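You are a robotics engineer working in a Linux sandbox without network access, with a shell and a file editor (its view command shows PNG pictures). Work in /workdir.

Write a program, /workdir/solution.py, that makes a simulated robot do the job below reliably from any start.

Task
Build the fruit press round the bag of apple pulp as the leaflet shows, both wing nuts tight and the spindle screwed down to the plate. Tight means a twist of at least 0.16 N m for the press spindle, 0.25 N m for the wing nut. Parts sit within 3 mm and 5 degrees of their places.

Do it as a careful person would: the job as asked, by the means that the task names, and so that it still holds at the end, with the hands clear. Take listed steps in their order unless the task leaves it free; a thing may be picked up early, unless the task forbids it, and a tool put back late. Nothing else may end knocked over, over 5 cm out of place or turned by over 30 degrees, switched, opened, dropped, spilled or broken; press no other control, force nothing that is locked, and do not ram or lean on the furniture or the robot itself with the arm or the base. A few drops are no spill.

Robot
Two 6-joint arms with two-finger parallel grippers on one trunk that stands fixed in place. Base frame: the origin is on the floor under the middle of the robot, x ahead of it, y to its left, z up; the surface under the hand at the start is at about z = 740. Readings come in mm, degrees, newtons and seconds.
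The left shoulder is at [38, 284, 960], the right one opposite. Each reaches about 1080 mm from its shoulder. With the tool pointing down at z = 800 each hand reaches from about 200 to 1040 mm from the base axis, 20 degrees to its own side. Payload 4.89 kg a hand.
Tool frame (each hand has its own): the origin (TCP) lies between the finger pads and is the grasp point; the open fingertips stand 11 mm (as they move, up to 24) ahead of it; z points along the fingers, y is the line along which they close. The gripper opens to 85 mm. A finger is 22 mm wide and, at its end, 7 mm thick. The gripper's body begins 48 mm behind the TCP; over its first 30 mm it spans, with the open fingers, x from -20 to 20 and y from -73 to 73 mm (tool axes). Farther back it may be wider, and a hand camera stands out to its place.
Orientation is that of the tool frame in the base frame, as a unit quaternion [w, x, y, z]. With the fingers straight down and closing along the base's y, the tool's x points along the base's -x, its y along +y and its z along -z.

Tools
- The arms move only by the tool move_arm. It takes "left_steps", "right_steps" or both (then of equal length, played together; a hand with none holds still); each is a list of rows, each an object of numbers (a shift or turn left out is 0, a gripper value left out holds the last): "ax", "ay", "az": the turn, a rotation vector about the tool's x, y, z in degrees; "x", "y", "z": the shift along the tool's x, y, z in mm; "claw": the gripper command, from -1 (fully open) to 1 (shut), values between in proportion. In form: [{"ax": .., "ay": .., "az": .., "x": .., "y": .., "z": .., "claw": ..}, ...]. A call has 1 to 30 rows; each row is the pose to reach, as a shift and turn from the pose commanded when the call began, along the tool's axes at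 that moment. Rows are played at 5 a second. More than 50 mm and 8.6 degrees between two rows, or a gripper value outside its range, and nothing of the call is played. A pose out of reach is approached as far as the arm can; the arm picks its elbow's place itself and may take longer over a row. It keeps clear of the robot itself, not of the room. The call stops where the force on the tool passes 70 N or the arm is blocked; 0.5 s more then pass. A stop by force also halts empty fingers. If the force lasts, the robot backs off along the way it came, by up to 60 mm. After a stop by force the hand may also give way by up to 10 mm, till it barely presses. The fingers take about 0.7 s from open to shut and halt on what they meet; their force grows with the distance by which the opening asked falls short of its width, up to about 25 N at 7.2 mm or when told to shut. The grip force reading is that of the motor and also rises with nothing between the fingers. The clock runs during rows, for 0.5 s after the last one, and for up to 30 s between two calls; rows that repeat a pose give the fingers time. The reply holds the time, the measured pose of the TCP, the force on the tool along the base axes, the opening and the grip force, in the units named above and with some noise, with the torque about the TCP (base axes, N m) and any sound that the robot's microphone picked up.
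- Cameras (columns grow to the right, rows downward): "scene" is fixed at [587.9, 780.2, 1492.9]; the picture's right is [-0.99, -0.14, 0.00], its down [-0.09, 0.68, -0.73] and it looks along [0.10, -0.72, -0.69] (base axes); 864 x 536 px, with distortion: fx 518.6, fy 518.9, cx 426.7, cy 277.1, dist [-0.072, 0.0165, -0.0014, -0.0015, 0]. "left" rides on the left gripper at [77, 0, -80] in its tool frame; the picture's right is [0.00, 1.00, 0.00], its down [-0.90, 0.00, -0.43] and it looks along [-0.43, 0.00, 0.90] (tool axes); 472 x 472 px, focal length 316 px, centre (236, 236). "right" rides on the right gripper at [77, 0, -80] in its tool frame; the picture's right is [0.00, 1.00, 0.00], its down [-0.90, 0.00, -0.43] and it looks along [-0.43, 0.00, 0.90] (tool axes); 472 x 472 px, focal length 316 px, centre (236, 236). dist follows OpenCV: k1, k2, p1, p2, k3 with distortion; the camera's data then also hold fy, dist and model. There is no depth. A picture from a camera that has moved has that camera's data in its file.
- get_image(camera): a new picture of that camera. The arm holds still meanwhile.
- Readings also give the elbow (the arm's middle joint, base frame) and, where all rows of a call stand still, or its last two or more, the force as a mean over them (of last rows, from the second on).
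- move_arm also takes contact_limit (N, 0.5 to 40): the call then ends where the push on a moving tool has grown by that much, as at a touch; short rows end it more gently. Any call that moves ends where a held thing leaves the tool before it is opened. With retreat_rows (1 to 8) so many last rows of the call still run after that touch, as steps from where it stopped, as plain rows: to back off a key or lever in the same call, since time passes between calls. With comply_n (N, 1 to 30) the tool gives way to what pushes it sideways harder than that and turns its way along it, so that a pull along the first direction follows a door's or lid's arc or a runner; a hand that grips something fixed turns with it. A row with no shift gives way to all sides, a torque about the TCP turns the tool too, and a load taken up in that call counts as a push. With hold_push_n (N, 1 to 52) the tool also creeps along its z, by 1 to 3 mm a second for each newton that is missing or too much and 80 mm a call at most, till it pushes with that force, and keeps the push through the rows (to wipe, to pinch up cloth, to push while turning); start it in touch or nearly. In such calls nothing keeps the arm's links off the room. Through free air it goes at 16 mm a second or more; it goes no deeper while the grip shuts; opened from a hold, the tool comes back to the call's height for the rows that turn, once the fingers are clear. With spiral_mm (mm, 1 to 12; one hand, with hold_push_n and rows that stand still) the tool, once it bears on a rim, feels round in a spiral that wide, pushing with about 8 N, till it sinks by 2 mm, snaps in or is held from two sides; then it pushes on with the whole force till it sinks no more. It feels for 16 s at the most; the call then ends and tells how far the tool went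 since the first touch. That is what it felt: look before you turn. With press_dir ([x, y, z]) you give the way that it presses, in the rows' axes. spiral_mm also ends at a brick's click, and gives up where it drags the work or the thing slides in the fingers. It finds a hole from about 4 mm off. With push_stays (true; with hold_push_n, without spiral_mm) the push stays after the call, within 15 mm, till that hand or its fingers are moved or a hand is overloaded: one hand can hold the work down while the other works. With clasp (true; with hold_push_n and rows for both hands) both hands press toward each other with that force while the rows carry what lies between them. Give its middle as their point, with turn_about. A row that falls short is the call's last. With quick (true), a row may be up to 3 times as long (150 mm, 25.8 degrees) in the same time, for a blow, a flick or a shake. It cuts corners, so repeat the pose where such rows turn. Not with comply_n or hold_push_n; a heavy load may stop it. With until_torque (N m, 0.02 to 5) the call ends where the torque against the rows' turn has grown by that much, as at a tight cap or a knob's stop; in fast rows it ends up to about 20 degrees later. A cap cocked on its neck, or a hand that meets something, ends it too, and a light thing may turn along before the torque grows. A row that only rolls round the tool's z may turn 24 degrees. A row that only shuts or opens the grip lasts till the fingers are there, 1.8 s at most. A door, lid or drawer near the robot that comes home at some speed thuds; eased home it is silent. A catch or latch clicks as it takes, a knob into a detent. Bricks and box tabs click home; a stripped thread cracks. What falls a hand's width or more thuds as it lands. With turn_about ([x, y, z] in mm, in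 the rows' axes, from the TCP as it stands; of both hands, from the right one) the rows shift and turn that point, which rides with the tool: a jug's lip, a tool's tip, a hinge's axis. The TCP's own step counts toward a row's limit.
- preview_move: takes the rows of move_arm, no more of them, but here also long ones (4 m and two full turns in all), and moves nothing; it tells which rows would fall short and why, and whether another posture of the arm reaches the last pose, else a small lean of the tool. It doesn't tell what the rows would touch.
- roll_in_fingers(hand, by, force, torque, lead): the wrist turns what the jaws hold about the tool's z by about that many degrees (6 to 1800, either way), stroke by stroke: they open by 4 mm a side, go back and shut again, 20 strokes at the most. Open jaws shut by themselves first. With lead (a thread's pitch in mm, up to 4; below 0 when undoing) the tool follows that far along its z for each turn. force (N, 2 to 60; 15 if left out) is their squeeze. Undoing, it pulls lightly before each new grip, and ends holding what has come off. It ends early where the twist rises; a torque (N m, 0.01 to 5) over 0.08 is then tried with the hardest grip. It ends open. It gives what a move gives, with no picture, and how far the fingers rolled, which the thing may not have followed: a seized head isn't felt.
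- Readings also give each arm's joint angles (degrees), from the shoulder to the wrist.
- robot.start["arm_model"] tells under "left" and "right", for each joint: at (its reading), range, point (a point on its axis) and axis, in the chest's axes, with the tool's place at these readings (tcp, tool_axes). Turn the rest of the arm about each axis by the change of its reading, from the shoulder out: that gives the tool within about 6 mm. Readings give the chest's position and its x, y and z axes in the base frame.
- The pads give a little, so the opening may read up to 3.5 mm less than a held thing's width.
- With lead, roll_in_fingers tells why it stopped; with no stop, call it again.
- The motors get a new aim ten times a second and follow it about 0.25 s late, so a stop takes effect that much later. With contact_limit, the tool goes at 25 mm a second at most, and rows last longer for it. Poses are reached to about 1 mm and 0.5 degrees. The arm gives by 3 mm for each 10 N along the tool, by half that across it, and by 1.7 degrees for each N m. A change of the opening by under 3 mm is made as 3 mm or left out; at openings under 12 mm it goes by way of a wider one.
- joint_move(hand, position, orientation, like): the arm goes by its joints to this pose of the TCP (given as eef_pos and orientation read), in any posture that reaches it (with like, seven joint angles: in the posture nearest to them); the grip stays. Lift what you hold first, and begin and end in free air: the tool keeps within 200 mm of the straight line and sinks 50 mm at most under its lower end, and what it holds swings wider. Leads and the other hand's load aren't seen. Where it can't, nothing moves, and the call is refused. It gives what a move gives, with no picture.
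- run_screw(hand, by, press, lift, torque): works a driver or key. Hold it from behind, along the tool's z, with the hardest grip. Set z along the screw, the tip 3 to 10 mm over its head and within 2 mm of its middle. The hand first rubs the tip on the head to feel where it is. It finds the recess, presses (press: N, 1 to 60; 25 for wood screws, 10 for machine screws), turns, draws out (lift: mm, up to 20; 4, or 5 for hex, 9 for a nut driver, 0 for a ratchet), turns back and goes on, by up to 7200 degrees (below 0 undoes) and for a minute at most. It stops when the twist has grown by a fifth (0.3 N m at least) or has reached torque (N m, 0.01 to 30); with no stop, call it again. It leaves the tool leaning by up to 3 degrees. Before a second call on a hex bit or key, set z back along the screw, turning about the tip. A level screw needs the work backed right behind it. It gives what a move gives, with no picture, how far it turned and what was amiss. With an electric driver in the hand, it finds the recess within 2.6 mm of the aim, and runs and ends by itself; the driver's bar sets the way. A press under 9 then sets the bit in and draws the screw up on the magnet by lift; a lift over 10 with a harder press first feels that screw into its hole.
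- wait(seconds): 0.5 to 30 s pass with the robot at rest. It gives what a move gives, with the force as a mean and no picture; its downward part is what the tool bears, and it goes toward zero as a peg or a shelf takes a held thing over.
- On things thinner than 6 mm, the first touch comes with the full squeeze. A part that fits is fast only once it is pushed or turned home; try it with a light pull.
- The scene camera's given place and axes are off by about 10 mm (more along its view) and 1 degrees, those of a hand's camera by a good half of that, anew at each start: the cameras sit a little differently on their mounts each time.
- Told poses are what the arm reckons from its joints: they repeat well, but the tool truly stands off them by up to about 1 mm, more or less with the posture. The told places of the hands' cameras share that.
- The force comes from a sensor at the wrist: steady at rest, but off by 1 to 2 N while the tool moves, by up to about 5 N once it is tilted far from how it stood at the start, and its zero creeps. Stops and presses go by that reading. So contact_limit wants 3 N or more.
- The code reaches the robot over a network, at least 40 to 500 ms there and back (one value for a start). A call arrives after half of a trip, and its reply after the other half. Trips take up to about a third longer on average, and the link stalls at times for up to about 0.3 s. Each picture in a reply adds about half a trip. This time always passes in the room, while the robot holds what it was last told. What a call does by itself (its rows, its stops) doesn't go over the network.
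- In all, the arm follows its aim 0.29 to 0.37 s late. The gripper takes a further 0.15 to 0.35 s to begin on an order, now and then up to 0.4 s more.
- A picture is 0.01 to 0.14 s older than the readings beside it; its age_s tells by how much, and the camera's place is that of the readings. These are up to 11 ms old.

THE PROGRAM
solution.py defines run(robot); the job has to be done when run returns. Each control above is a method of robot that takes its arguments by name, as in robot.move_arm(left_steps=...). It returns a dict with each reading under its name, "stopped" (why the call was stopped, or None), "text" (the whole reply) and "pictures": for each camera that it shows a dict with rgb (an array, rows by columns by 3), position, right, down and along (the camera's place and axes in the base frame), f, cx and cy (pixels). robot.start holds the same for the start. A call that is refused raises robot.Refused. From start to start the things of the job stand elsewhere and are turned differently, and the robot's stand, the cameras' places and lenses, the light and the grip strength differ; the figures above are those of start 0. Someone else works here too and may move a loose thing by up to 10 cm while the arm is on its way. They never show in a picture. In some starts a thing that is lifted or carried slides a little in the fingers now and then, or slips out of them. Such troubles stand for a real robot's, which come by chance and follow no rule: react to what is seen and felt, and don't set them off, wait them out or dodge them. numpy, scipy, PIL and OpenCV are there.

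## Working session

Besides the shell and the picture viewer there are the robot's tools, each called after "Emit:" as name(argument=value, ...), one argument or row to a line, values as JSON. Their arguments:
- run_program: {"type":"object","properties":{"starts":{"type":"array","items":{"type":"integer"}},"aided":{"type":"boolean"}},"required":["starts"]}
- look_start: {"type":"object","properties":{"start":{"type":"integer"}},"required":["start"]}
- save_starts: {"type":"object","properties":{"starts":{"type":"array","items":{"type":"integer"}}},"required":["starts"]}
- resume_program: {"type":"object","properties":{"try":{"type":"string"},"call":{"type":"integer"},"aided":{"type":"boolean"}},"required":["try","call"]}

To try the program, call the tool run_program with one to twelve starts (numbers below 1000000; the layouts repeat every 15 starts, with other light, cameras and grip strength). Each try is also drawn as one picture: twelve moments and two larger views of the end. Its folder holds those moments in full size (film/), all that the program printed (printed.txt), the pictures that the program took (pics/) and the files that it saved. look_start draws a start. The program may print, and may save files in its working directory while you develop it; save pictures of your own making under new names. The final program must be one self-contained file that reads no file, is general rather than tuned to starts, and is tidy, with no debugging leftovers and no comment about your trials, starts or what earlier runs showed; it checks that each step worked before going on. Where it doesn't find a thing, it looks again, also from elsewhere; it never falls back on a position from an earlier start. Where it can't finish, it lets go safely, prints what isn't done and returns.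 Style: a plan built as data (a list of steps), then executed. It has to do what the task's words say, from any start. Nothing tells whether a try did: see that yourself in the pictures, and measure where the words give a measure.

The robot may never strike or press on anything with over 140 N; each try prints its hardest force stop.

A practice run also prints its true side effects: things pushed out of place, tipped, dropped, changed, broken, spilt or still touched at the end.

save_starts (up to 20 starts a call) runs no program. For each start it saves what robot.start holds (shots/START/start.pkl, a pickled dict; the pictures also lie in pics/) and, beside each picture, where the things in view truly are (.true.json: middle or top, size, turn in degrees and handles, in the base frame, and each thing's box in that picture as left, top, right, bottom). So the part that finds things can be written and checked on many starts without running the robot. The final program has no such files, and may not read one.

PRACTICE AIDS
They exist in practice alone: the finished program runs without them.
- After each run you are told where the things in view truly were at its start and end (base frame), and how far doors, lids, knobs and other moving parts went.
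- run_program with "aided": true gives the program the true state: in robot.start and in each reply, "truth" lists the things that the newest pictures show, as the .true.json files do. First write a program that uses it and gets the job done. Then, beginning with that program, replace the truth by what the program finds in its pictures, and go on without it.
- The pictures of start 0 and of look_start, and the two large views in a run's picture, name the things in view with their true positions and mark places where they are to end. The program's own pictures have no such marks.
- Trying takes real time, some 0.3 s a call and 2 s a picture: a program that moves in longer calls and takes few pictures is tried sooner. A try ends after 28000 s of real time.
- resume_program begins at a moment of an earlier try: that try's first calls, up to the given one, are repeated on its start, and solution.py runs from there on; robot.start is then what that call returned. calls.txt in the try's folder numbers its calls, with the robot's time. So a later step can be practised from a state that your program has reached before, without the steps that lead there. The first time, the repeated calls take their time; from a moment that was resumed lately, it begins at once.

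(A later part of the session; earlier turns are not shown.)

```bash
cd /workdir/dev; cat p7_job.py
```

```text
# ---------------------------------------------------------------- the job

KINDS = ("pan", "hoop", "plate", "bag", "beam", "spindle", "stave", "nut")
NEAR_REACHES = (7, 5, 3, 2, 1.5)
PECKS = np.vstack([np.zeros(3), 1.3 * heading(np.array([0, 180, 60, 240, 120, 300]))])


def refit(pictures, group, others, frame, freedom, wanted, spread=4.0):
    """Where a group of parts really is: the change of its pose, and the share of its edges found there.

    Where that share is less than wanted, the fit starts anew from places all round.
    """
    model = model_of(group, others, frame)
    free = np.flatnonzero(np.array(freedom[:3]) > 1)
    starts = [np.zeros(6)] + [np.eye(6)[k] * size for k in free for size in (spread, -spread)]
    if freedom[5] >= 20:
        starts += [np.eye(6)[5] * spin for spin in (20, -20, 45, -45, 70, -70, 90)]
    best, best_share = frame, 0.0
    for start in starts:
        pose, share = fit_edges(pictures, model, nudge(frame, start), freedom, NEAR_REACHES)
        if share > best_share + 0.04:
            best, best_share = pose, share
        if best_share >= wanted:
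            break
    return best @ inverse(frame), best_share


def middle_of(part):
    """A level frame in the middle of a part."""
    return shift(*carry(part.pose, skin_of(part.kind, 5)).mean(0))


class Builder:
    """Carries out the steps, and keeps track of what is where."""

    def __init__(self, robot):
        self.arms = {hand: Arm(robot, hand) for hand in HANDS}
        self.scene = Scene()

    # ------------------------------------------------------------ getting about

    def travel(self, arm, goal, opening=None):
        points = arm.points(max(arm.opening, opening or 0))
        arm.move(route(self.scene.room(arm.part), arm.hand, arm.aim, goal, points, 35 if arm.part else 45), opening)

    def park(self, arm):
        if gap(arm.pose, parking(arm.hand))[0] > 20:
            self.travel(arm, parking(arm.hand))

    def use(self, hand):
        """This hand's arm, once the other one is out of its way."""
        for other in self.arms.values():
            if other.hand != hand:
                self.park(other)
        return self.arms[hand]

    # ------------------------------------------------------------ looking

    def pictures_from_above(self, hand, number):
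        arm, shots = self.use(hand), []
        for pose in survey_poses(hand, number):
            self.travel(arm, pose)
            if arm.opening < 84:
                arm.grip(85)
            shots.append(arm.snap())
        if arm.mount is None:
            mount, share = find_mount(shots)
            DEV.log("mount", hand, share)  #dev
            if share < 0.3:
                raise Trouble(f"the {hand} camera does not show its fingers where they should be")
            arm.mount = mount
            arm.tint = table_tint([arm.develop(shot) for shot in shots])
        return [arm.develop(shot) for shot in shots]

    def survey(self):
        """Find every part on the table; look from elsewhere while one is missing."""
        scene, pictures = self.scene, []
        for number in range(3):
            for hand in sorted(HANDS, key=lambda hand: -gap(self.arms[hand].pose, parking(hand))[0]):
                pictures += self.pictures_from_above(hand, number)
            survey = Survey(pictures)
            if scene.seated:
                scene.move_press(survey.find_press(scene.press))
            else:
                scene.pan = next(iter(survey.find("pan", 1, [])), None)
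            if scene.pan is None:
                continue
            scene.table, scene.loose, missing = survey.table, [], []
            for kind in KINDS[1:]:
                seats = [seat for seat in SEATS if seat.kind == kind and seat not in scene.seated]
                found = survey.find(kind, len(seats), scene.parts) if seats else []
                scene.loose += found
                if len(found) < len(seats) and not self.find_at_seat(survey, seats[0]):
                    missing.append(kind)
            scene.clutter = survey.clutter(scene.parts)
            DEV.survey(self, missing, pictures)  #dev
            if not missing:
                return
        if scene.pan is None:
            raise Trouble("the pan is not to be seen")

    def find_at_seat(self, survey, seat):
        """Whether the part that was last on its way lies in its seat or near it."""
        scene = self.scene
        if seat is not next(seat for seat in SEATS if seat not in scene.seated):
            return False
        part = survey.find_near(Part(seat.kind, scene.pan.pose @ seat.pose), scene.parts)
        if part:
            scene.loose.append(part)
            self.accept(part, seat)
        return part is not None

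    def accept(self, part, seat):
        """Count a part as seated if it has been seen to sit true; else it stays a loose part."""
        scene = self.scene
        place = scene.pan.pose @ seat.pose
        offset = min((inverse(place @ twin) @ part.pose for twin in HANDLING[part.kind].twins[:4]), key=lean_of)
        aside, above = np.split(middle_of(part)[:3, 3] - middle_of(Part(part.kind, place))[:3, 3], [2])
        askew = abs(wrap(yaw_of(offset), 180)) if len(HANDLING[part.kind].twins) <= 4 else 0
        DEV.log("   accept?", aside, above, lean_of(offset), askew)  #dev
        if norm(aside) < (2.2 if part.kind in ("bag", "plate") else 3) and abs(above[0]) < 4 and max(lean_of(offset), askew) < 4.5:
            part.pose = place @ turn(Z * yaw_of(offset) * (part.kind in THREADS))
            scene.loose.remove(part)
            scene.seated[seat] = part

    def look_at(self, arm, part, freedom=(4, 4, 0.7, 0.3, 0.3, 6)):
        """Measure a part from near by."""
        picture = arm.picture()
        change, share = refit([picture], [part], self.scene.parts, middle_of(part), freedom, 0.6 if freedom[5] < 20 else 0.75)
        DEV.look("part", self, arm, picture, [part], change, share)  #dev
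        if share < 0.4:
            raise Trouble(f"the {part.kind} is not where it should be")
        part.pose = change @ part.pose

    def look_at_press(self, arm, picture, guides=("pan",)):
        """Measure where the press is; its turn is taken from the picture only while the sockets or both posts show."""
        scene = self.scene
        group = [part for part in scene.press if part.kind in guides]
        spin = 2 if arm.part is None and guides == ("pan",) or arm.part and arm.part.kind in ("bag", "stave") else 0
        change, share = refit([picture], group, scene.parts, scene.pan.pose @ shift(z=100), (3, 3, 0.7, 0, 0, spin), 0.45)
        DEV.look("press", self, arm, picture, group, change, share)  #dev
        if share < 0.25:
            raise Trouble("the press is not where it was")
        scene.move_press(change @ scene.pan.pose)

    def measure_press(self, arm):
        self.travel(arm, view_of_press(self.scene.room(), arm.hand, self.scene.pan.pose), 85)
        picture = arm.picture()
        self.look_at_press(arm, picture)
        return picture

    def look_in_hand(self, arm, picture):
        """Measure how the part sits in the fingers: as it was taken, unless it has clearly slid down or swung."""
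        part = arm.part
        if part.kind == "bag":
            return
        tool = picture.pose @ inverse(arm.mount)
        part.pose = tool @ arm.held
        frame = stand(*carry(tool, 14 * Z), yaw_of(tool @ turn(Z * 90)) - 90)
        model = model_of([part], (), frame)
        edges = model(carry(inverse(frame), picture.eye))
        droop = 3 if part.kind == "hoop" else 0
        reaches = NEAR_REACHES if part.kind in ("hoop", "spindle") else NEAR_REACHES[2:]
        plain, best_share = fit_edges([picture], model, frame, (0.7, 0.3, 0, droop, 0, 1.5), reaches)
        best, lead = plain, 0.3
        swings = (0, -2.5, 2.5, -5, 5) if part.kind == "spindle" and tool[2, 2] > -0.7 else (0,)
        for slide, swing in itertools.product((0, 4, 7, 10, 14), swings):
            freedom = (0.3 * (swing != 0), 0.3, 2 * (slide > 0), droop, abs(swing), 1.5)
            pose, share = fit_edges([picture], model, nudge(frame, [0, 0, -slide, 0, swing, 0]), freedom, reaches)
            if (slide == 0 or frame[2, 3] - pose[2, 3] > 2.5) and (margin := fits_better(picture, edges, pose, plain)) > lead:
                best, best_share, lead = pose, share, margin
        DEV.look("hand", self, arm, picture, [part], best @ inverse(frame), best_share)  #dev
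        if best_share > 0.3:
            part.pose = best @ inverse(frame) @ part.pose
            arm.held = inverse(tool) @ part.pose

    # ------------------------------------------------------------ taking and putting

    def close_on(self, arm, tool, grasp):
        """Slide the open fingers in and shut them; they must meet nothing on the way, and then the right width."""
        back = arm.aim
        arm.place(tool @ shift(z=-38) if gap(back, tool)[0] > 40 else back)
        if arm.line(tool, 5, contact_limit=5) or gap(arm.pose, tool)[0] < 2.5:
            arm.grip(0)
            DEV.log("   gripped", arm.opening, "of", grasp.width, "at", (inverse(tool) @ arm.pose)[:3, 3], "F", arm.force)  #dev
            if abs(arm.opening - grasp.width) < 4.5:
                return
            arm.grip(grasp.opening)
        arm.line(back)
        raise Trouble("the fingers did not get their hold")

    def take(self, arm, part, grasp):
        tool = taken_at(part, grasp) @ grasp.pose
        self.travel(arm, backed_off(tool), grasp.opening)
        for _ in range(3):
            self.look_at(arm, part)
            planned, tool = tool, taken_at(part, grasp) @ grasp.pose
            if joints_for(arm.hand, tool) is None or joints_for(arm.hand, backed_off(tool)) is None:
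                raise Trouble(f"the {part.kind} has moved out of reach")
            if gap(planned, tool)[0] < 3 and gap(planned, tool)[1] < 4:
                break
            arm.move([backed_off(tool)])
        self.close_on(arm, tool, grasp)
        slip = (inverse(arm.pose) @ tool)[:3, 3]
        arm.part, arm.grasp, arm.origin = part, grasp, taken_at(part, grasp)
        arm.held = shift(slip[0], 0, slip[2]) @ inverse(tool) @ arm.origin
        if not arm.line(drawn_out(self.scene.room(part), Part(part.kind, arm.origin), arm.aim), 8):
            raise Trouble(f"the {part.kind} does not come free")

    def let_go(self, arm, opening):
        arm.part = None
        arm.grip(opening)
        arm.line(backed_off(arm.aim, True), 10)

    def tool_for(self, arm, goal, exact):
        """The tool pose that brings the held part to the goal; unless exact, at any turn about its upright axis."""
        spin = 0 if exact else yaw_of(arm.grasp.pose @ arm.held)
        return goal @ turn(Z * spin) @ inverse(arm.held)

    def lower(self, arm, tool, home):
        """Go down till the part bears on something, and nudge it again while it gives; tells how far short of the pose it is."""
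        for _ in range(3):
            before = arm.pose[2, 3]
            arm.line(shift(z=-4) @ tool, 2.5, contact_limit=4)
            short = arm.pose[2, 3] - tool[2, 3]
            DEV.log("   lowered", arm.pose[:3, 3] - tool[:3, 3], bool(arm.stopped), "F", arm.force)  #dev
            if short < min(home, 2.5) or before - arm.pose[2, 3] < 1.2:
                break
        return short

    def feel_in(self, arm, tool, home):
        """Press lightly and circle till the part sinks; tells how far short of the pose it is."""
        for _ in range(3):
            before = arm.pose[2, 3]
            arm.send([{}] * 3, arm.aim, hold_push_n=8, spiral_mm=3, press_dir=(-arm.aim[2, :3]).tolist())
            short = arm.pose[2, 3] - tool[2, 3]
            DEV.log("   felt", arm.pose[:3, 3] - tool[:3, 3], "F", arm.force)  #dev
            if short < home or before - arm.pose[2, 3] < 3:
                break
        return short

    def set_down(self, arm, goal):
        """Put the held part on the table."""
        part = arm.part
        over = max(SET_DOWN, HANDLING[part.kind].lift)
        self.travel(arm, shift(z=over) @ self.tool_for(arm, goal, False))
        self.look_in_hand(arm, arm.picture())
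        tool = self.tool_for(arm, goal, False)
        arm.place(shift(z=over) @ tool)
        if self.lower(arm, tool, 16) > 16:
            if goal is not arm.origin:
                raise Trouble(f"something is in the way of the {part.kind}")
            if part.kind == "spindle":
                self.feel_in(arm, tool, 16)
        self.let_go(arm, arm.grasp.opening)
        offset = inverse(goal) @ part.pose
        part.pose = goal @ stand(*offset[:2, 3], 0, yaw_of(offset))

    def caught(self, arm, hanging):
        """Whether a thread holds the part against a light pull; a nut is given a fifth of a turn first."""
        if arm.part.kind == "nut":
            arm.line(shift(z=-1) @ arm.aim)
            arm.roll(72, step=12)
        step = 1.2 if arm.aim[2, 2] < -0.8 else 0.7
        for _ in range(5):
            arm.play([shift(z=step) @ arm.aim] * 3)
            DEV.log("   pull", hanging - arm.force[2])  #dev
            if hanging - arm.force[2] > 2:
                arm.play([shift(z=-step) @ arm.aim])
                return True
        return False

    def insert(self, arm, leg):
        """Put the held part into its seat: look, lower it, and where it bears on a rim try again a little aside."""
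        scene, kind, handling = self.scene, leg.part.kind, HANDLING[leg.part.kind]
        place = inverse(scene.pan.pose) @ leg.goal

        def tool():
            pose = self.tool_for(arm, scene.pan.pose @ place, len(handling.twins) <= 4)
            if joints_for(arm.hand, shift(z=handling.entry) @ pose) is None:
                raise Trouble(f"the seat of the {kind} is out of reach")
            return pose

        def line_up(height):
            picture = arm.picture()
            self.look_in_hand(arm, picture)
            if handling.guides:
                self.look_at_press(arm, picture, handling.guides)
            arm.place(shift(z=max(height, arm.aim[2, 3] - tool()[2, 3] - 1)) @ tool())

        def rise(by):
            arm.line(shift(z=by) @ arm.aim, 4)

        self.travel(arm, shift(z=handling.over) @ tool())
        for feeling in (False, True):
            line_up(handling.over)
            if not arm.line(shift(z=handling.entry) @ tool(), 4, contact_limit=4):
                rise(5)
            line_up(handling.entry)
            arm.rest()
            hanging = arm.force[2]
            for aside in PECKS[:1] if feeling and kind not in THREADS else PECKS * (1 + feeling):
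                goal = shift(*aside) @ tool()
                if aside.any():
                    arm.place(shift(z=arm.aim[2, 3] - goal[2, 3]) @ goal)
                short = self.lower(arm, goal, handling.home)
                if short > handling.home and (feeling or short < handling.entry - 10):
                    short = self.feel_in(arm, goal, handling.home)
                if short < handling.home and (kind not in THREADS or self.caught(arm, hanging)):
                    return
                rise(max(handling.entry - 1 - arm.aim[2, 3] + goal[2, 3], 3))
            rise(max(handling.over - arm.aim[2, 3] + tool()[2, 3], 1))
        raise Trouble(f"the {kind} does not go into its seat")

    def carry_out(self, leg):
        DEV.log("LEG", leg.part.kind, leg.hand, "tilt", round(180 - lean_of(leg.part.pose @ leg.grasp.pose)), "w", leg.grasp.width, leg.part.pose[:3, 3], "->", leg.seat.name if leg.seat else leg.goal[:3, 3])  #dev
        arm, part = self.use(leg.hand), leg.part
        if leg.seat and not HANDLING[part.kind].guides:
            self.measure_press(arm)
        self.take(arm, part, leg.grasp)
        if leg.seat is None:
            return self.set_down(arm, leg.goal)
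        self.insert(arm, leg)
        self.let_go(arm, leg.grasp.opening)
        seat = self.scene.pan.pose @ leg.seat.pose
        part.pose = seat @ turn(Z * yaw_of(inverse(seat) @ part.pose) * (part.kind in THREADS))
        self.look_at(arm, part, (2, 2, 1, 1, 1, 3) if part.kind in ("stave", "hoop", "beam") else (2, 2, 0.5, 0, 0, 3))
        self.accept(part, leg.seat)

    # ------------------------------------------------------------ the steps

    def bring_pan(self):
        """Pull the pan to where the hands reach all of the press, and clear what it would meet or shut in."""
        scene = self.scene
        for _ in range(4):
            goal = handy_place(scene)
            for _ in range(len(scene.loose)):
                leg = leg_out_of_the_way(scene, goal)
                if leg is None:
                    break
                self.carry_out(leg)
            if goal is scene.pan.pose:
                return
            hand, grasp = way_to_pull(scene, goal)
            arm = self.use(hand)
            DEV.log("PULL", hand, scene.pan.pose[:3, 3], yaw_of(scene.pan.pose), "->", goal[:3, 3], yaw_of(goal))  #dev
            self.travel(arm, backed_off(scene.pan.pose @ grasp.pose), grasp.opening)
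            self.look_at_press(arm, arm.picture())
            self.close_on(arm, scene.pan.pose @ grasp.pose, grasp)
            held = inverse(arm.pose) @ scene.pan.pose
            goal[2, 3] = scene.pan.pose[2, 3]
            arm.play([pose @ grasp.pose for pose in between(scene.pan.pose, goal, 4, 1.5)] + [goal @ grasp.pose])
            moved = arm.pose @ held
            DEV.log("   pulled", arm.force, arm.twist, arm.opening)  #dev
            scene.move_press(stand(*moved[:2, 3], goal[2, 3], yaw_of(moved)))
            self.let_go(arm, grasp.opening)
            self.look_at_press(arm, arm.picture())
        raise Trouble("the pan does not come within reach")

    def fit(self, seat):
        for _ in range(4):
            if seat not in self.scene.seated:
                self.carry_out(next_leg(self.scene, seat))
        if seat not in self.scene.seated:
            raise Trouble(f"the {seat.kind} does not get to its seat")

    def screw(self, seat):
        """Turn a nut or the spindle down its thread, half a turn at a time, till it is tight."""
        scene, part, thread = self.scene, self.scene.seated[seat], THREADS[seat.kind]
        grasp = next(grasp for grasp in HANDLING[part.kind].grasps if grasp.cost == 0)
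        top = backed_off(part.pose @ grasp.pose, True)
        arm = self.use(min(HANDS, key=lambda hand: (solve_arm(hand, top)[1] > MAX_STRETCH - 3, gap(self.arms[hand].pose, top)[0])))
        self.travel(arm, wound_back(arm.hand, top), thread.opening)
        self.look_at_press(arm, arm.picture(), HANDLING[part.kind].guides)
        axis = scene.pan.pose @ seat.pose
        lowest = (axis @ grasp.pose)[2, 3] - thread.travel
        self.look_at(arm, part, (1, 1, 1.5, 0, 0, 20))
        part.pose = stand(*axis[:2, 3], min(part.pose[2, 3], axis[2, 3]), yaw_of(part.pose))
        tool = wound_back(arm.hand, part.pose @ grasp.pose)
        arm.place(backed_off(tool, True))
        idle_twist, idle_force = arm.steady_twist(), arm.force
        self.close_on(arm, tool, Grasp(grasp.pose, grasp.width, thread.opening, 0, True))
        for _ in range(int(2 * thread.travel / thread.pitch) + 8):
            begin, rolled = arm.aim, arm.rolled
            left = max(begin[2, 3] - lowest, 0)
            free = arm.roll(90 - rolled, min(thread.pitch * (90 - rolled) / 360, left), 20 if left > 1.2 * thread.pitch else 7, until_torque=0.1)
            DEV.log("   stroke", round(90 - rolled), "free", free, arm.pose[:3, 3], "F", arm.force - idle_force, "M", arm.twist - idle_twist, "w", arm.opening, "roll", arm.rolled)  #dev
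            tight = not free and self.tighten(arm, thread.twist, idle_twist, idle_force)
            centre = begin[:3, 3] + 0.07 * (arm.force - idle_force) * [1, 1, 0]
            centre[2] = max(begin[2, 3] - thread.pitch * (arm.rolled - rolled) / 360, lowest)
            part.pose = shift(*centre) @ pointing(yaw_of(arm.aim) + 180) @ inverse(grasp.pose)
            if tight:
                self.let_go(arm, thread.opening)
                self.look_at(arm, part, (1, 1, 2, 0, 0, 20))
                DEV.log("   tight at", part.pose[2, 3] - axis[2, 3])  #dev
                if part.pose[2, 3] > axis[2, 3] - thread.travel + 4:
                    raise Trouble(f"the {part.kind} binds before it is down")
                return
            arm.grip(thread.opening)
            if thread.rise:
                arm.line(shift(z=thread.rise) @ part.pose @ grasp.pose)
            if arm.rolled > 25:
                arm.roll(-180)
            arm.line(shift(*centre) @ pointing(yaw_of(arm.aim) + 180), 6)
            arm.grip(0)
            if abs(arm.opening - grasp.width) > 6:
                raise Trouble(f"the fingers have lost the {part.kind}")
        raise Trouble(f"the {part.kind} does not get tight")

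    def tighten(self, arm, wanted, idle_twist, idle_force):
        """Turn on in small steps while the twist grows and the hand stays centred; tells whether it has reached what is wanted."""
        slack = 0
        while arm.rolled < MAX_ROLL - 10 and slack < 3 and norm((arm.force - idle_force)[:2]) < 11:
            arm.roll(3.5, step=2)
            twist = arm.steady_twist(2) - idle_twist
            DEV.log("   tighten", arm.rolled, "M", twist, "w", arm.opening, "F", arm.force - idle_force)  #dev
            if twist > wanted and arm.steady_twist() - idle_twist > 0.9 * wanted:
                return True
            slack = slack + 1 if twist < 0.1 else 0
        return False

    def inspect(self):
        """Look at the finished press from above: every part that shows must be in its place."""
        scene = self.scene
        arm = self.use(min(HANDS, key=lambda hand: gap(self.arms[hand].pose, scene.pan.pose)[0]))
        picture = self.measure_press(arm)
        for part in (part for part in scene.seated.values() if part.kind not in ("bag", "stave")):
            change, share = refit([picture], [part], scene.parts, middle_of(part), (2, 2, 1, 0, 0, 20 * (part.kind in THREADS)), 0.5)
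            DEV.look("final", self, arm, picture, [part], change, share)  #dev
            if share < 0.25:
                raise Trouble(f"the {part.kind} does not show in its place")

    def free_hands(self):
        """Put back what a hand still holds, and open fingers that are shut on the press."""
        for arm in self.arms.values():
            if arm.part:
                try:
                    self.set_down(arm, arm.origin)
                except Trouble:
                    if arm.part:
                        arm.line(shift(z=TABLE - carry(arm.aim, arm.points())[:, 2].min()) @ arm.aim, 4, contact_limit=4)
                        self.let_go(arm, arm.grasp.opening)
            elif arm.opening < 45:
                arm.grip(arm.opening + 10)

    def recover(self):
        self.free_hands()
        self.survey()

    def finish(self):
        self.free_hands()
        for arm in self.arms.values():
            self.park(arm)


def wound_back(hand, tool):
    """The tool turned by half turns till the wrist has room for a clockwise stroke."""
    rolled = solve_arm(hand, tool)[0][5] * ROLL_SENSE[hand]
    return tool @ turn(Z * (wrap(rolled + 50, 180) - 50 - rolled))


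@dataclass
class Step:
    name: str
    action: object
    arguments: tuple = ()


def steps_for(seat):
    put = Step(f"put {seat.name}", Builder.fit, (seat,))
    return [put, Step(f"tighten {seat.name}", Builder.screw, (seat,))] if seat.kind in THREADS else [put]


PLAN = [Step("find the parts", Builder.survey),
        Step("bring the pan within reach", Builder.bring_pan),
        *(step for seat in SEATS for step in steps_for(seat)),
        Step("check the finished press", Builder.inspect)]
TRIES = 4


def run(robot):
    builder = Builder(robot)
    plan = list(PLAN)
    plan = DEV.begin(robot, builder, plan)  #dev
    troubles = 0
    while plan and troubles < TRIES:
        try:
            if troubles:
                builder.recover()
            DEV.step(builder, plan)  #dev
            plan[0].action(builder, *plan[0].arguments)
            plan, troubles = plan[1:], 0
        except (Trouble, robot.Refused) as trouble:
            print(f"Trouble at '{plan[0].name}': {trouble}")
            DEV.trouble(trouble)  #dev
            troubles += 1
    try:
        builder.finish()
    except (Trouble, robot.Refused) as trouble:
        print(f"The hands could not be parked: {trouble}")
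    print("Not done: " + "; ".join(step.name for step in plan) if plan else "The press is built.")
    print("Not done from: " + plan[0].name if plan else "The press is built.")  #dev:replace
```

```bash
cd /workdir/dev; cat p5_plan.py
```

```text
# ---------------------------------------------------------------- grasps

@dataclass(eq=False)
class Grasp:
    pose: np.ndarray    # the TCP in the part's frame
    width: float        # of the part between the pads
    opening: float      # of the fingers as they come and go
    cost: float
    fits: bool          # exact enough to put the part into its seat
    spin: float = 0     # by which the closing fingers turn the standing part


def grasp_family(bases, lowest, depth, width, opening, tilts, cost=0.0, fits=90, spins=(0,)):
    """Grasps down the z axis of each base that close along its y, the fingertips reaching down to `lowest`.

    They tilt about a point `depth` behind the tips; those tilted by no more than `fits` may seat the part.
    """
    grasps = []
    for base, yaw, tilt, spin in itertools.product(bases, (0, 180), sorted({sign * tilt for tilt in tilts for sign in (1, -1)}), spins):
        pivot = lowest + depth * np.cos(np.radians(tilt)) + 8 * np.sin(np.radians(abs(tilt)))
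        pose = base @ shift(z=pivot) @ pointing(yaw, tilt) @ shift(z=depth - finger_tip(width))
        grasps.append(Grasp(pose, width, opening, cost + abs(abs(tilt) - tilts[0]) / 25 + max(tilt - 30, 0) / 30, abs(tilt) <= fits, spin))
    return grasps


def spins(step, span=360):
    return [turn(Z * angle) for angle in range(0, span, step)]


@dataclass
class Handling:
    grasps: list
    twins: list         # turns that leave the part fit for its seat
    over: float = 0     # height over the seat where it is clear of the press
    entry: float = 0    # height over the seat just before it begins to enter
    home: float = 0     # a part that stops no higher than this over its seat has gone in
    guides: tuple = ()  # what shows best where the seat is
    lift: float = 10    # how far it has to rise to come free of where it rests


UPRIGHT, END_FOR_END = np.eye(4), shift(z=92) @ turn(X * 180)
STAVE_FACES = [spin @ shift(z=height) @ turn(X * 90) @ turn(Z * 90) for height in (46, 70, 22) for spin in spins(180)]
HANDLING = {
    "pan": Handling(grasp_family([socket_pose(UPRIGHT, k) for k in range(8)], 3.5, 6, 16, 24, (0, 15)), [UPRIGHT], lift=0),
    "bag": Handling(grasp_family([UPRIGHT], 33, 15, 57, 76, (0, 12, 24, 36)), spins(180), 42, 26, 22, ("pan",), 20),
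    "stave": Handling(grasp_family([UPRIGHT, END_FOR_END], 70.5, 8, 10, 24, (0, 15, 30, 45), fits=30)
                      + grasp_family([UPRIGHT, END_FOR_END], 70.5, 8, 10, 38, (15, 30), 1.3, 30, (-25, 25))
                      + grasp_family(STAVE_FACES, -3, 5, 30, 44, (45, 30, 38, 52, 60, 68), 1, fits=0),
                      spins(180) + [END_FOR_END @ spin for spin in spins(180)], 100, 21, 7, ("pan",)),
    "hoop": Handling(grasp_family([spin @ shift(y=53.5) for spin in spins(20)], 4.4, 6, 20, 40, (0, 12, 24, 36)), spins(15), 34, 19, 6, ("pan", "stave")),
    "plate": Handling(grasp_family(spins(20, 180), 22.4, 10, 30, 44, (0, 12, 24, 36)), spins(15), 46, 34, 14, ("pan", "hoop")),
    "beam": Handling(grasp_family([UPRIGHT], 4.3, 8, 36, 52, (0, 12, 24, 36)), spins(180), 40, 29, 6),
    "nut": Handling(grasp_family([UPRIGHT], 3.2, 5, 16.5, 36, (0, 12, 24, 36, 48), fits=0)
                    + grasp_family([turn(Z * 20), turn(Z * -20)], 3.2, 5, 16.5, 36, (12, 24, 36, 48), 1, fits=-1)
                    + grasp_family([turn(Z * 90)], 8, 6, 39, 54, (0, 12, 24, 36, 48), 0.5, fits=-1), spins(15), 16, 6, 9, ("pan", "beam")),
    "spindle": Handling(grasp_family([UPRIGHT], 78.3, 10, 20, 40, (0, 12, 24))
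                        + grasp_family([turn(Z * angle) for angle in range(60, 121, 10)], 41.5, 16, 12, 28, (60, 66), 1.5), spins(10), 18, 7, 10, ("beam",), 45),
}
SET_DOWN = 20.0


@dataclass
class Thread:
    pitch: float
    travel: float       # from where it catches to where it is tight
    twist: float        # what to tighten it to
    opening: float      # of the fingers as they go back for a new stroke
    rise: float         # of the hand meanwhile


THREADS = {"nut": Thread(1.25, 7.5, 0.42, 52, 0), "spindle": Thread(5, 25.5, 0.34, 85, 13)}
ROLL_SENSE = {"left": -1, "right": 1}


@dataclass(eq=False)
class Seat:
    """A part's place in the pan's frame."""
    name: str
    kind: str
    pose: np.ndarray


SEATS = ([Seat("the bag in the pan", "bag", shift(z=PAN_FLOOR))]
         + [Seat(f"stave {k + 1} in its socket", "stave", socket_pose(UPRIGHT, k)) for k in range(8)]
         + [Seat("the hoop on the staves", "hoop", shift(z=129)), Seat("the plate on the bag", "plate", shift(z=116)),
            Seat("the beam on the posts", "beam", shift(z=165))]
         + [Seat(f"wing nut {k + 1} on its post", "nut", shift(side * POST, 0, STUD_TOP - 1)) for k, side in enumerate((-1, 1))]
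         + [Seat("the spindle in the beam", "spindle", shift(z=185))])


# ---------------------------------------------------------------- room and routes

@functools.lru_cache(maxsize=None)
def gripper_points(opening):
    return np.vstack([solid.skin(5) for solid in finger_solids(opening)] + [solid.skin(8) for solid in HAND_SOLIDS])


def tool_points(opening, kind=None, held=None):
    """Points on the gripper, and on the part that it holds, in the tool frame."""
    points = gripper_points(round(opening))
    return points if kind is None else np.vstack([points, carry(held, skin_of(kind, 5))])


class Room:
    """The space over the table that is free."""

    def __init__(self, heights):
        self.heights = heights
        self.close = TABLE + 1.5 + cv2.dilate(heights, disc(2))
        self.ample = TABLE + 14 + cv2.dilate(heights, np.ones((27, 27)))
        coarse = cv2.dilate(heights, np.ones((5, 5)))[::5, ::5]
        self.tops = np.c_[CORNER + 5 * CELL * np.argwhere(coarse > 0), TABLE + coarse[coarse > 0]]

    def admits(self, hand, tool, points, ample=False):
        """Whether the tool with these points on it, and the wrist behind it, touch nothing."""
        points = carry(tool, points)
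        if (points[:, 2] < (self.ample if ample else self.close)[cells_of(points)]).any():
            return False
        elbow, *wrist = arm_shape(hand, solve_arm(hand, tool)[0])[1]
        links = np.vstack([wrist, np.linspace(wrist[0], elbow, 5)[1:3]])
        offsets = links[:, None] - self.tops[self.tops[:, 2] > links[:, 2].min() - 80]
        return bool(links[:, 2].min() > TABLE + 80 and (norm(np.maximum(offsets, [-np.inf, -np.inf, 0])) > (80 if ample else 68)).all())

    def covers(self, part):
        """Whether something lies over the part."""
        points = carry(part.pose, skin_of(part.kind, 5))
        return bool((TABLE + self.heights[cells_of(points)] > points[:, 2].max() + 3).any())


def foot_of(hand):
    return carry(MIRROR[hand], ARM_FOOT)


def at_ease(hand, *poses):
    """Whether the arm reaches these poses with something to spare."""
    return all(joints_for(hand, pose, spare=5) is not None for pose in poses)


def climb(hand, pose, points, floor):
    """Poses up from here till the points clear the floor, drawn in toward the shoulder where the arm is too short."""
    rise = max(floor - carry(pose, points)[:, 2].min(), 0)
    inward, count = unit((foot_of(hand) - pose[:3, 3]) * [1, 1, 0]), int(np.ceil(rise / 24))
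    poses = [pose]
    for _ in range(count):
        pose = shift(z=rise / count) @ pose
        while solve_arm(hand, pose)[1] > MAX_STRETCH - 1.5:
            pose = shift(*inward * 1.5) @ pose
        poses.append(pose)
    return poses


def climb_is_free(room, hand, poses, points):
    return all(room.admits(hand, pose, points) for pose in poses if norm(pose[:2, 3] - poses[0][:2, 3]) > 1)


def sweep(hand, start, goal, step):
    """Poses on the way by the joints from one pose to another, without the first."""
    first, last = solve_arm(hand, start)[0], solve_arm(hand, goal)[0]
    distance, angle = gap(start, goal)
    count = int(max(distance / 6, angle, abs(last - first).max())) + 2
    fine = [start] + [arm_shape(hand, joints)[0] for joints in np.linspace(first, last, count)[1:-1]] + [goal]
    poses = [start]
    for pose, following in zip(fine[1:], fine[2:]):
        distance, angle = gap(poses[-1], following)
        if distance > step or angle > 8:
            poses.append(pose)
    return poses[1:] + [goal]


def route(room, hand, start, goal, points, step):
    """A free way between two tool poses: up, across and down."""
    for floor in TABLE + np.array([120, 165, 210, 255, 305]):
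        up, down = climb(hand, start, points, floor), climb(hand, goal, points, floor)
        across = sweep(hand, up[-1], down[-1], step)
        if (climb_is_free(room, hand, up, points) and climb_is_free(room, hand, down, points)
                and all(joints_for(hand, pose) is not None and room.admits(hand, pose, points, True) for pose in across)):
            return up[1:] + up[-1:] * (len(up) > 1) + across + down[::-1]
    raise Trouble("there is no free way for the arm")


# ---------------------------------------------------------------- planning what carries what

@dataclass
class Leg:
    """One hand takes a part and puts it somewhere: into a seat, or on the table if there is none."""
    part: Part
    hand: str
    grasp: Grasp
    goal: np.ndarray
    seat: Seat = None


@dataclass
class Scene:
    """What is known to be on the table."""
    pan: Part = None
    seated: dict = field(default_factory=dict)
    loose: list = field(default_factory=list)
    clutter: np.ndarray = field(default_factory=lambda: np.zeros(CELLS, np.float32))
    table: np.ndarray = None

    @property
    def press(self):
        return [self.pan, *self.seated.values()] if self.pan else []

    @property
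    def parts(self):
        return self.press + self.loose

    def room(self, *without):
        return Room(np.maximum(self.clutter, height_map([part for part in self.parts if part not in without])))

    def move_press(self, pose):
        change = pose @ inverse(self.pan.pose)
        for part in self.press:
            part.pose = change @ part.pose


def taken_at(part, grasp):
    """The pose that a part takes as the fingers close: they turn a standing stave their way, and lay flat one that lies askew."""
    pose = part.pose
    if part.kind != "stave" or abs(pose[2, 1]) < 0.8:
        return pose @ turn(Z * grasp.spin * (abs(pose[2, 2]) > 0.98))
    middle, along = carry(pose, 46 * Z) - 15 * abs(pose[2, 0]) * Z, pose[:3, 2]
    if abs(along[2]) < 0.05 and middle[2] < TABLE + 8:
        middle[2], along = TABLE + 5, unit(along * [1, 1, 0])
    across = unit(np.cross(Z, along)) * np.sign(pose[2, 1])
    level = shift(*middle)
    level[:3, :3] = np.stack([across, np.cross(along, across), along], 1)
    return level @ shift(z=-46)


def backed_off(tool, letting_go=False):
    """The pose from which the fingers slide in, or to which they slide out."""
    return tool @ shift(z=-70 if tool[2, 2] > -0.55 else -28 if letting_go and tool[2, 2] < -0.8 else -45)


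def can_come_and_go(room, hand, tool, back, grasp):
    """Whether the open fingers can slide between these poses, and shut at the first."""
    return (room.admits(hand, tool, tool_points(grasp.width))
            and all(room.admits(hand, pose, tool_points(grasp.opening)) for pose in [tool] + between(tool, back, 16)))


def drawn_out(room, part, tool):
    """Where the tool takes a part first: straight up, or back along its fingers from under something."""
    return backed_off(tool) if room.covers(part) else shift(z=HANDLING[part.kind].lift) @ tool


def can_take(room, hand, part, grasp):
    tool = taken_at(part, grasp) @ grasp.pose
    if tool[2, 2] > -0.35 or not at_ease(hand, tool, backed_off(tool)) or not can_come_and_go(room, hand, tool, backed_off(tool), grasp):
        return False
    free, points = drawn_out(room, part, tool), tool_points(grasp.width, part.kind, inverse(grasp.pose))
    return at_ease(hand, free) and climb_is_free(room, hand, climb(hand, free, points, TABLE + 120), points)


def reaches_goal(hand, goal, grasp, over):
    tool = goal @ grasp.pose
    return tool[2, 2] < -0.35 and at_ease(hand, shift(z=over) @ tool, tool, backed_off(tool, True))


def can_put(room, hand, kind, goal, grasp, over):
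    tool = goal @ grasp.pose
    if not reaches_goal(hand, goal, grasp, over) or not can_come_and_go(room, hand, tool, backed_off(tool, True), grasp):
        return False
    points = tool_points(grasp.width, kind, inverse(grasp.pose))
    return climb_is_free(room, hand, climb(hand, shift(z=over) @ tool, points, TABLE + 210), points)


def ways_to_take(room, part):
    grasps = sorted(HANDLING[part.kind].grasps, key=lambda grasp: grasp.cost)
    return [(hand, grasp) for grasp in grasps for hand in HANDS if can_take(room, hand, part, grasp)]


def way_to_seat(room, hand, grasp, seat, pan):
    """The best of the poses in which this grasp can put a part into the seat, or None."""
    handling = HANDLING[seat.kind]
    goals = [pan @ seat.pose @ twin for twin in handling.twins if grasp.fits]
    goals = [goal for goal in goals if reaches_goal(hand, goal, grasp, handling.over)]

    def awkwardness(goal):
        joints, stretch = solve_arm(hand, goal @ grasp.pose)
        wanted = -90 * ROLL_SENSE[hand] if seat.kind in THREADS and lean_of(grasp.pose) > 179 else 0
        return abs(joints[5] - wanted) + abs(joints[4] - 90) + 2 * max(stretch - 780, 0)

    return next((goal for goal in sorted(goals, key=awkwardness) if can_put(room, hand, seat.kind, goal, grasp, handling.over)), None)


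def free_spots(scene, room, part, keep_out):
    """Upright poses for a part on bare table, the handiest first."""
    radius = norm(skin_of(part.kind, 5)[:, :2]).max()
    bare = np.uint8((room.heights == 0) & (scene.table > 0) & ~keep_out)
    clearance = cv2.distanceTransform(np.pad(bare, 1), cv2.DIST_L2, 5)[1:-1, 1:-1] * CELL
    places = np.stack(np.meshgrid(np.arange(630, 930, 15.0), np.arange(-500, 620, 15.0)), -1).reshape(-1, 2)
    spare = clearance[cells_of(places)] - min(radius, 30)
    cost = norm(places - scene.pan.pose[:2, 3]) + 0.3 * norm(places - part.pose[:2, 3]) - 5 * np.minimum(spare, 65)
    for place in places[spare > 18][np.argsort(cost[spare > 18])][:400]:
        for yaw in range(0, 360, 30):
            pose = stand(*place, TABLE, yaw)
            if clearance[cells_of(carry(pose, skin_of(part.kind, 8)))].min() > 18:
                yield pose


def way_to_table(scene, room, part, takes, seat=None, keep_out=np.False_):
    """A leg that sets the part down where a hand can take it on to the seat, if one is given."""
    handling = HANDLING[part.kind]
    plain = [(hand, grasp) for grasp in handling.grasps for hand in HANDS if grasp.fits and grasp.cost < 0.5]
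    onward = [(hand, grasp) for hand, grasp in plain if seat is None or way_to_seat(room, hand, grasp, seat, scene.pan.pose) is not None]
    ends = [UPRIGHT, END_FOR_END] if part.kind == "stave" else [UPRIGHT]
    for count in (6, 40):
        for spot in free_spots(scene, room, part, keep_out) if takes and onward else ():
            if all(norm(foot_of(hand)[:2] - spot[:2, 3]) > 890 for hand in {hand for hand, _ in onward}):
                continue
            ways = ((hand, grasp, spot @ end) for hand, grasp in takes[:count] for end in ends if can_put(room, hand, part.kind, spot @ end, grasp, SET_DOWN))
            way = next(ways, None)
            if way and any(can_take(room, hand, Part(part.kind, spot), grasp) for hand, grasp in onward):
                return Leg(part, *way)
    return None


def next_leg(scene, seat):
    """The next leg on the cheapest way of a loose part into the seat."""
    options = []
    for part in (part for part in scene.loose if part.kind == seat.kind):
        room = scene.room(part)
        takes = ways_to_take(room, part)
        cost = 8 * room.covers(part) + norm(part.pose[:2, 3] - scene.pan.pose[:2, 3]) / 600
        direct = ((hand, grasp, way_to_seat(room, hand, grasp, seat, scene.pan.pose)) for hand, grasp in takes)
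        way = next((way for way in direct if way[2] is not None), None)
        options.append((cost + (way[1].cost if way else 4), part, room, takes, way))
    for _, part, room, takes, way in sorted(options, key=lambda option: option[0]):
        leg = Leg(part, *way, seat) if way else None if part.kind == "spindle" else way_to_table(scene, room, part, takes, seat)
        if leg:
            return leg
    raise Trouble(f"no {seat.kind} is to be had")


def pan_is_handy(scene, pan, seats, spindle_takes, spare):
    """Whether, with the pan at this pose, an upright hand gets over every seat and the spindle can be brought."""
    staves = [part.pose[:3, 3] for part in scene.loose if part.kind == "stave"] or [pan[:3, 3]]
    stave_hand = min(HANDS, key=lambda hand: norm(foot_of(hand) - np.mean(staves, 0)))
    for seat in seats:
        handling = HANDLING[seat.kind]
        over = shift(z=max(handling.over, 28)) @ pan @ seat.pose @ next(grasp.pose for grasp in handling.grasps if grasp.cost == 0)
        hands = {"stave": [stave_hand], "nut": HANDS, "spindle": HANDS}.get(seat.kind)
        if hands and all(solve_arm(hand, over)[1] > MAX_STRETCH - spare for hand in hands):
            return False
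        if seat.kind == "spindle" and spindle_takes and not any(
                solve_arm(hand, shift(z=handling.over) @ goal @ grasp.pose)[1] < MAX_STRETCH - spare and reaches_goal(hand, goal, grasp, handling.over)
                for hand, grasp in spindle_takes for goal in [pan @ seat.pose @ twin for twin in handling.twins[::2]]):
            return False
    return True


def swept_by_pan(start, goal):
    """The cells that the pan's feet may cross on a straight way, and those that its upper parts cross."""
    feet, whole = np.zeros((2, *CELLS), np.uint8)
    for pose in [start] + between(start, goal, 8, 4):
        row, column = cells_of(pose[:3, 3])
        cv2.circle(feet, (int(column), int(row)), int((PAN_RADIUS + 5) / CELL), 1, -1)
        whole[cells_of(carry(pose, skin_of("pan", 5)))] = 1
    return feet > 0, cv2.dilate(whole, disc(7)) > 0


def in_pans_way(scene, goal):
    """The loose parts that the pan would meet on its way to this pose."""
    feet, whole = swept_by_pan(scene.pan.pose, goal)
    skins = [(part, carry(part.pose, skin_of(part.kind, 5))) for part in scene.loose]
    return [part for part, points in skins if (feet[cells_of(points)] | whole[cells_of(points)] & (points[:, 2] > TABLE + 35)).any()]


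def handy_place(scene):
    """The nearest pose of the pan that is handy and that it can be pulled to."""
    start, seats = scene.pan.pose, [seat for seat in SEATS if seat not in scene.seated]
    spindles = [part for part in scene.loose if part.kind == "spindle"]
    takes = ways_to_take(Room(scene.clutter), spindles[0]) if spindles else []
    takes = [take for hand in HANDS for take in [take for take in takes if take[0] == hand][::-3][:6]]
    if pan_is_handy(scene, start, seats, takes, 7):
        return start
    moves = np.array(list(itertools.product(range(-240, 61, 10), range(-240, 241, 10), range(-60, 61, 10))))
    costs = norm(moves[:, :2]) + 1.3 * abs(moves[:, 2])
    inland = cv2.distanceTransform(scene.table, cv2.DIST_L2, 5) * CELL
    beside = ~swept_by_pan(start, start)[0]
    best, best_cost = None, np.inf
    for cost, (dx, dy, spin) in sorted(zip(costs, moves.tolist())):
        if cost >= best_cost:
            break
        goal = shift(dx, dy) @ start @ turn(Z * spin)
        if inland[cells_of(goal[:3, 3])] < PAN_RADIUS + 10 or not pan_is_handy(scene, goal, seats, takes, 18):
            continue
        feet, whole = swept_by_pan(start, goal)
        if (scene.clutter[feet & beside] > 0).any() or (scene.clutter[whole & beside] > 35).any():
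            continue
        blockers = in_pans_way(scene, goal)
        if cost + 50 * len(blockers) < best_cost and all(part.kind != "spindle" for part in blockers):
            best, best_cost = goal, cost + 50 * len(blockers)
    if best is None:
        raise Trouble("there is no place within reach for the pan")
    return best


def leg_out_of_the_way(scene, goal):
    """A leg that moves a part which the pan would meet, or which the press built at this pose would shut in; or None."""
    moving = goal is not scene.pan.pose
    blockers = in_pans_way(scene, goal) if moving else []
    for part in blockers + [part for part in scene.loose if part.kind != "spindle"]:
        last = max(k for k, seat in enumerate(SEATS) if seat.kind == part.kind)
        press = np.maximum(scene.clutter, height_map([Part("pan", goal)] + [Part(seat.kind, goal @ seat.pose) for seat in SEATS[:last]]))
        if part in blockers or not ways_to_take(Room(press), part):
            room = scene.room(part)
            later = Room(np.maximum(room.heights, press))
            leg = way_to_table(scene, later, part, ways_to_take(room, part), None, np.logical_or(*swept_by_pan(scene.pan.pose, goal)))
            if leg:
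                return leg
    if blockers:
        raise Trouble(f"a {blockers[0].kind} cannot be got out of the pan's way")
    return None


def view_of_press(room, hand, pan):
    """A tool pose from which the camera sees both posts, side by side."""
    middle = carry(pan, 165 * Z)
    axis = np.cross(unit((middle - foot_of(hand)) * [1, 1, 0]), Z)
    for tilt, distance in itertools.product(range(0, 41, 10), (110, 160)):
        poses = [shift(*middle) @ turn(axis * tilt) @ pointing(yaw_of(pan) + spin) @ shift(z=-distance) for spin in (90, -90)]
        poses = [pose for pose in poses if at_ease(hand, pose) and room.admits(hand, pose, tool_points(85), True)]
        if poses:
            return min(poses, key=lambda pose: abs(solve_arm(hand, pose)[0][5]))
    raise Trouble(f"the {hand} camera cannot get over the press")


def way_to_pull(scene, goal):
    """A hand and a grasp on a socket that can pull the pan to this pose."""
    start, room, others = scene.pan.pose, scene.room(), scene.room(scene.pan)
    ahead = unit(goal[:3, 3] - start[:3, 3])
    ways = sorted(itertools.product(HANDS, HANDLING["pan"].grasps), key=lambda way: way[1].cost - (start[:3, :3] @ way[1].pose[:3, 3]) @ ahead / 50)
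    for hand, grasp in ways:
        tool, tools = start @ grasp.pose, [pose @ grasp.pose for pose in between(start, goal, 12, 6)]
        if (at_ease(hand, tool, backed_off(tool), *tools) and can_come_and_go(room, hand, tool, backed_off(tool), grasp)
                and all(others.admits(hand, pose, tool_points(grasp.opening)) for pose in tools)):
            return hand, grasp
    raise Trouble("no hand can take hold of the pan")
```

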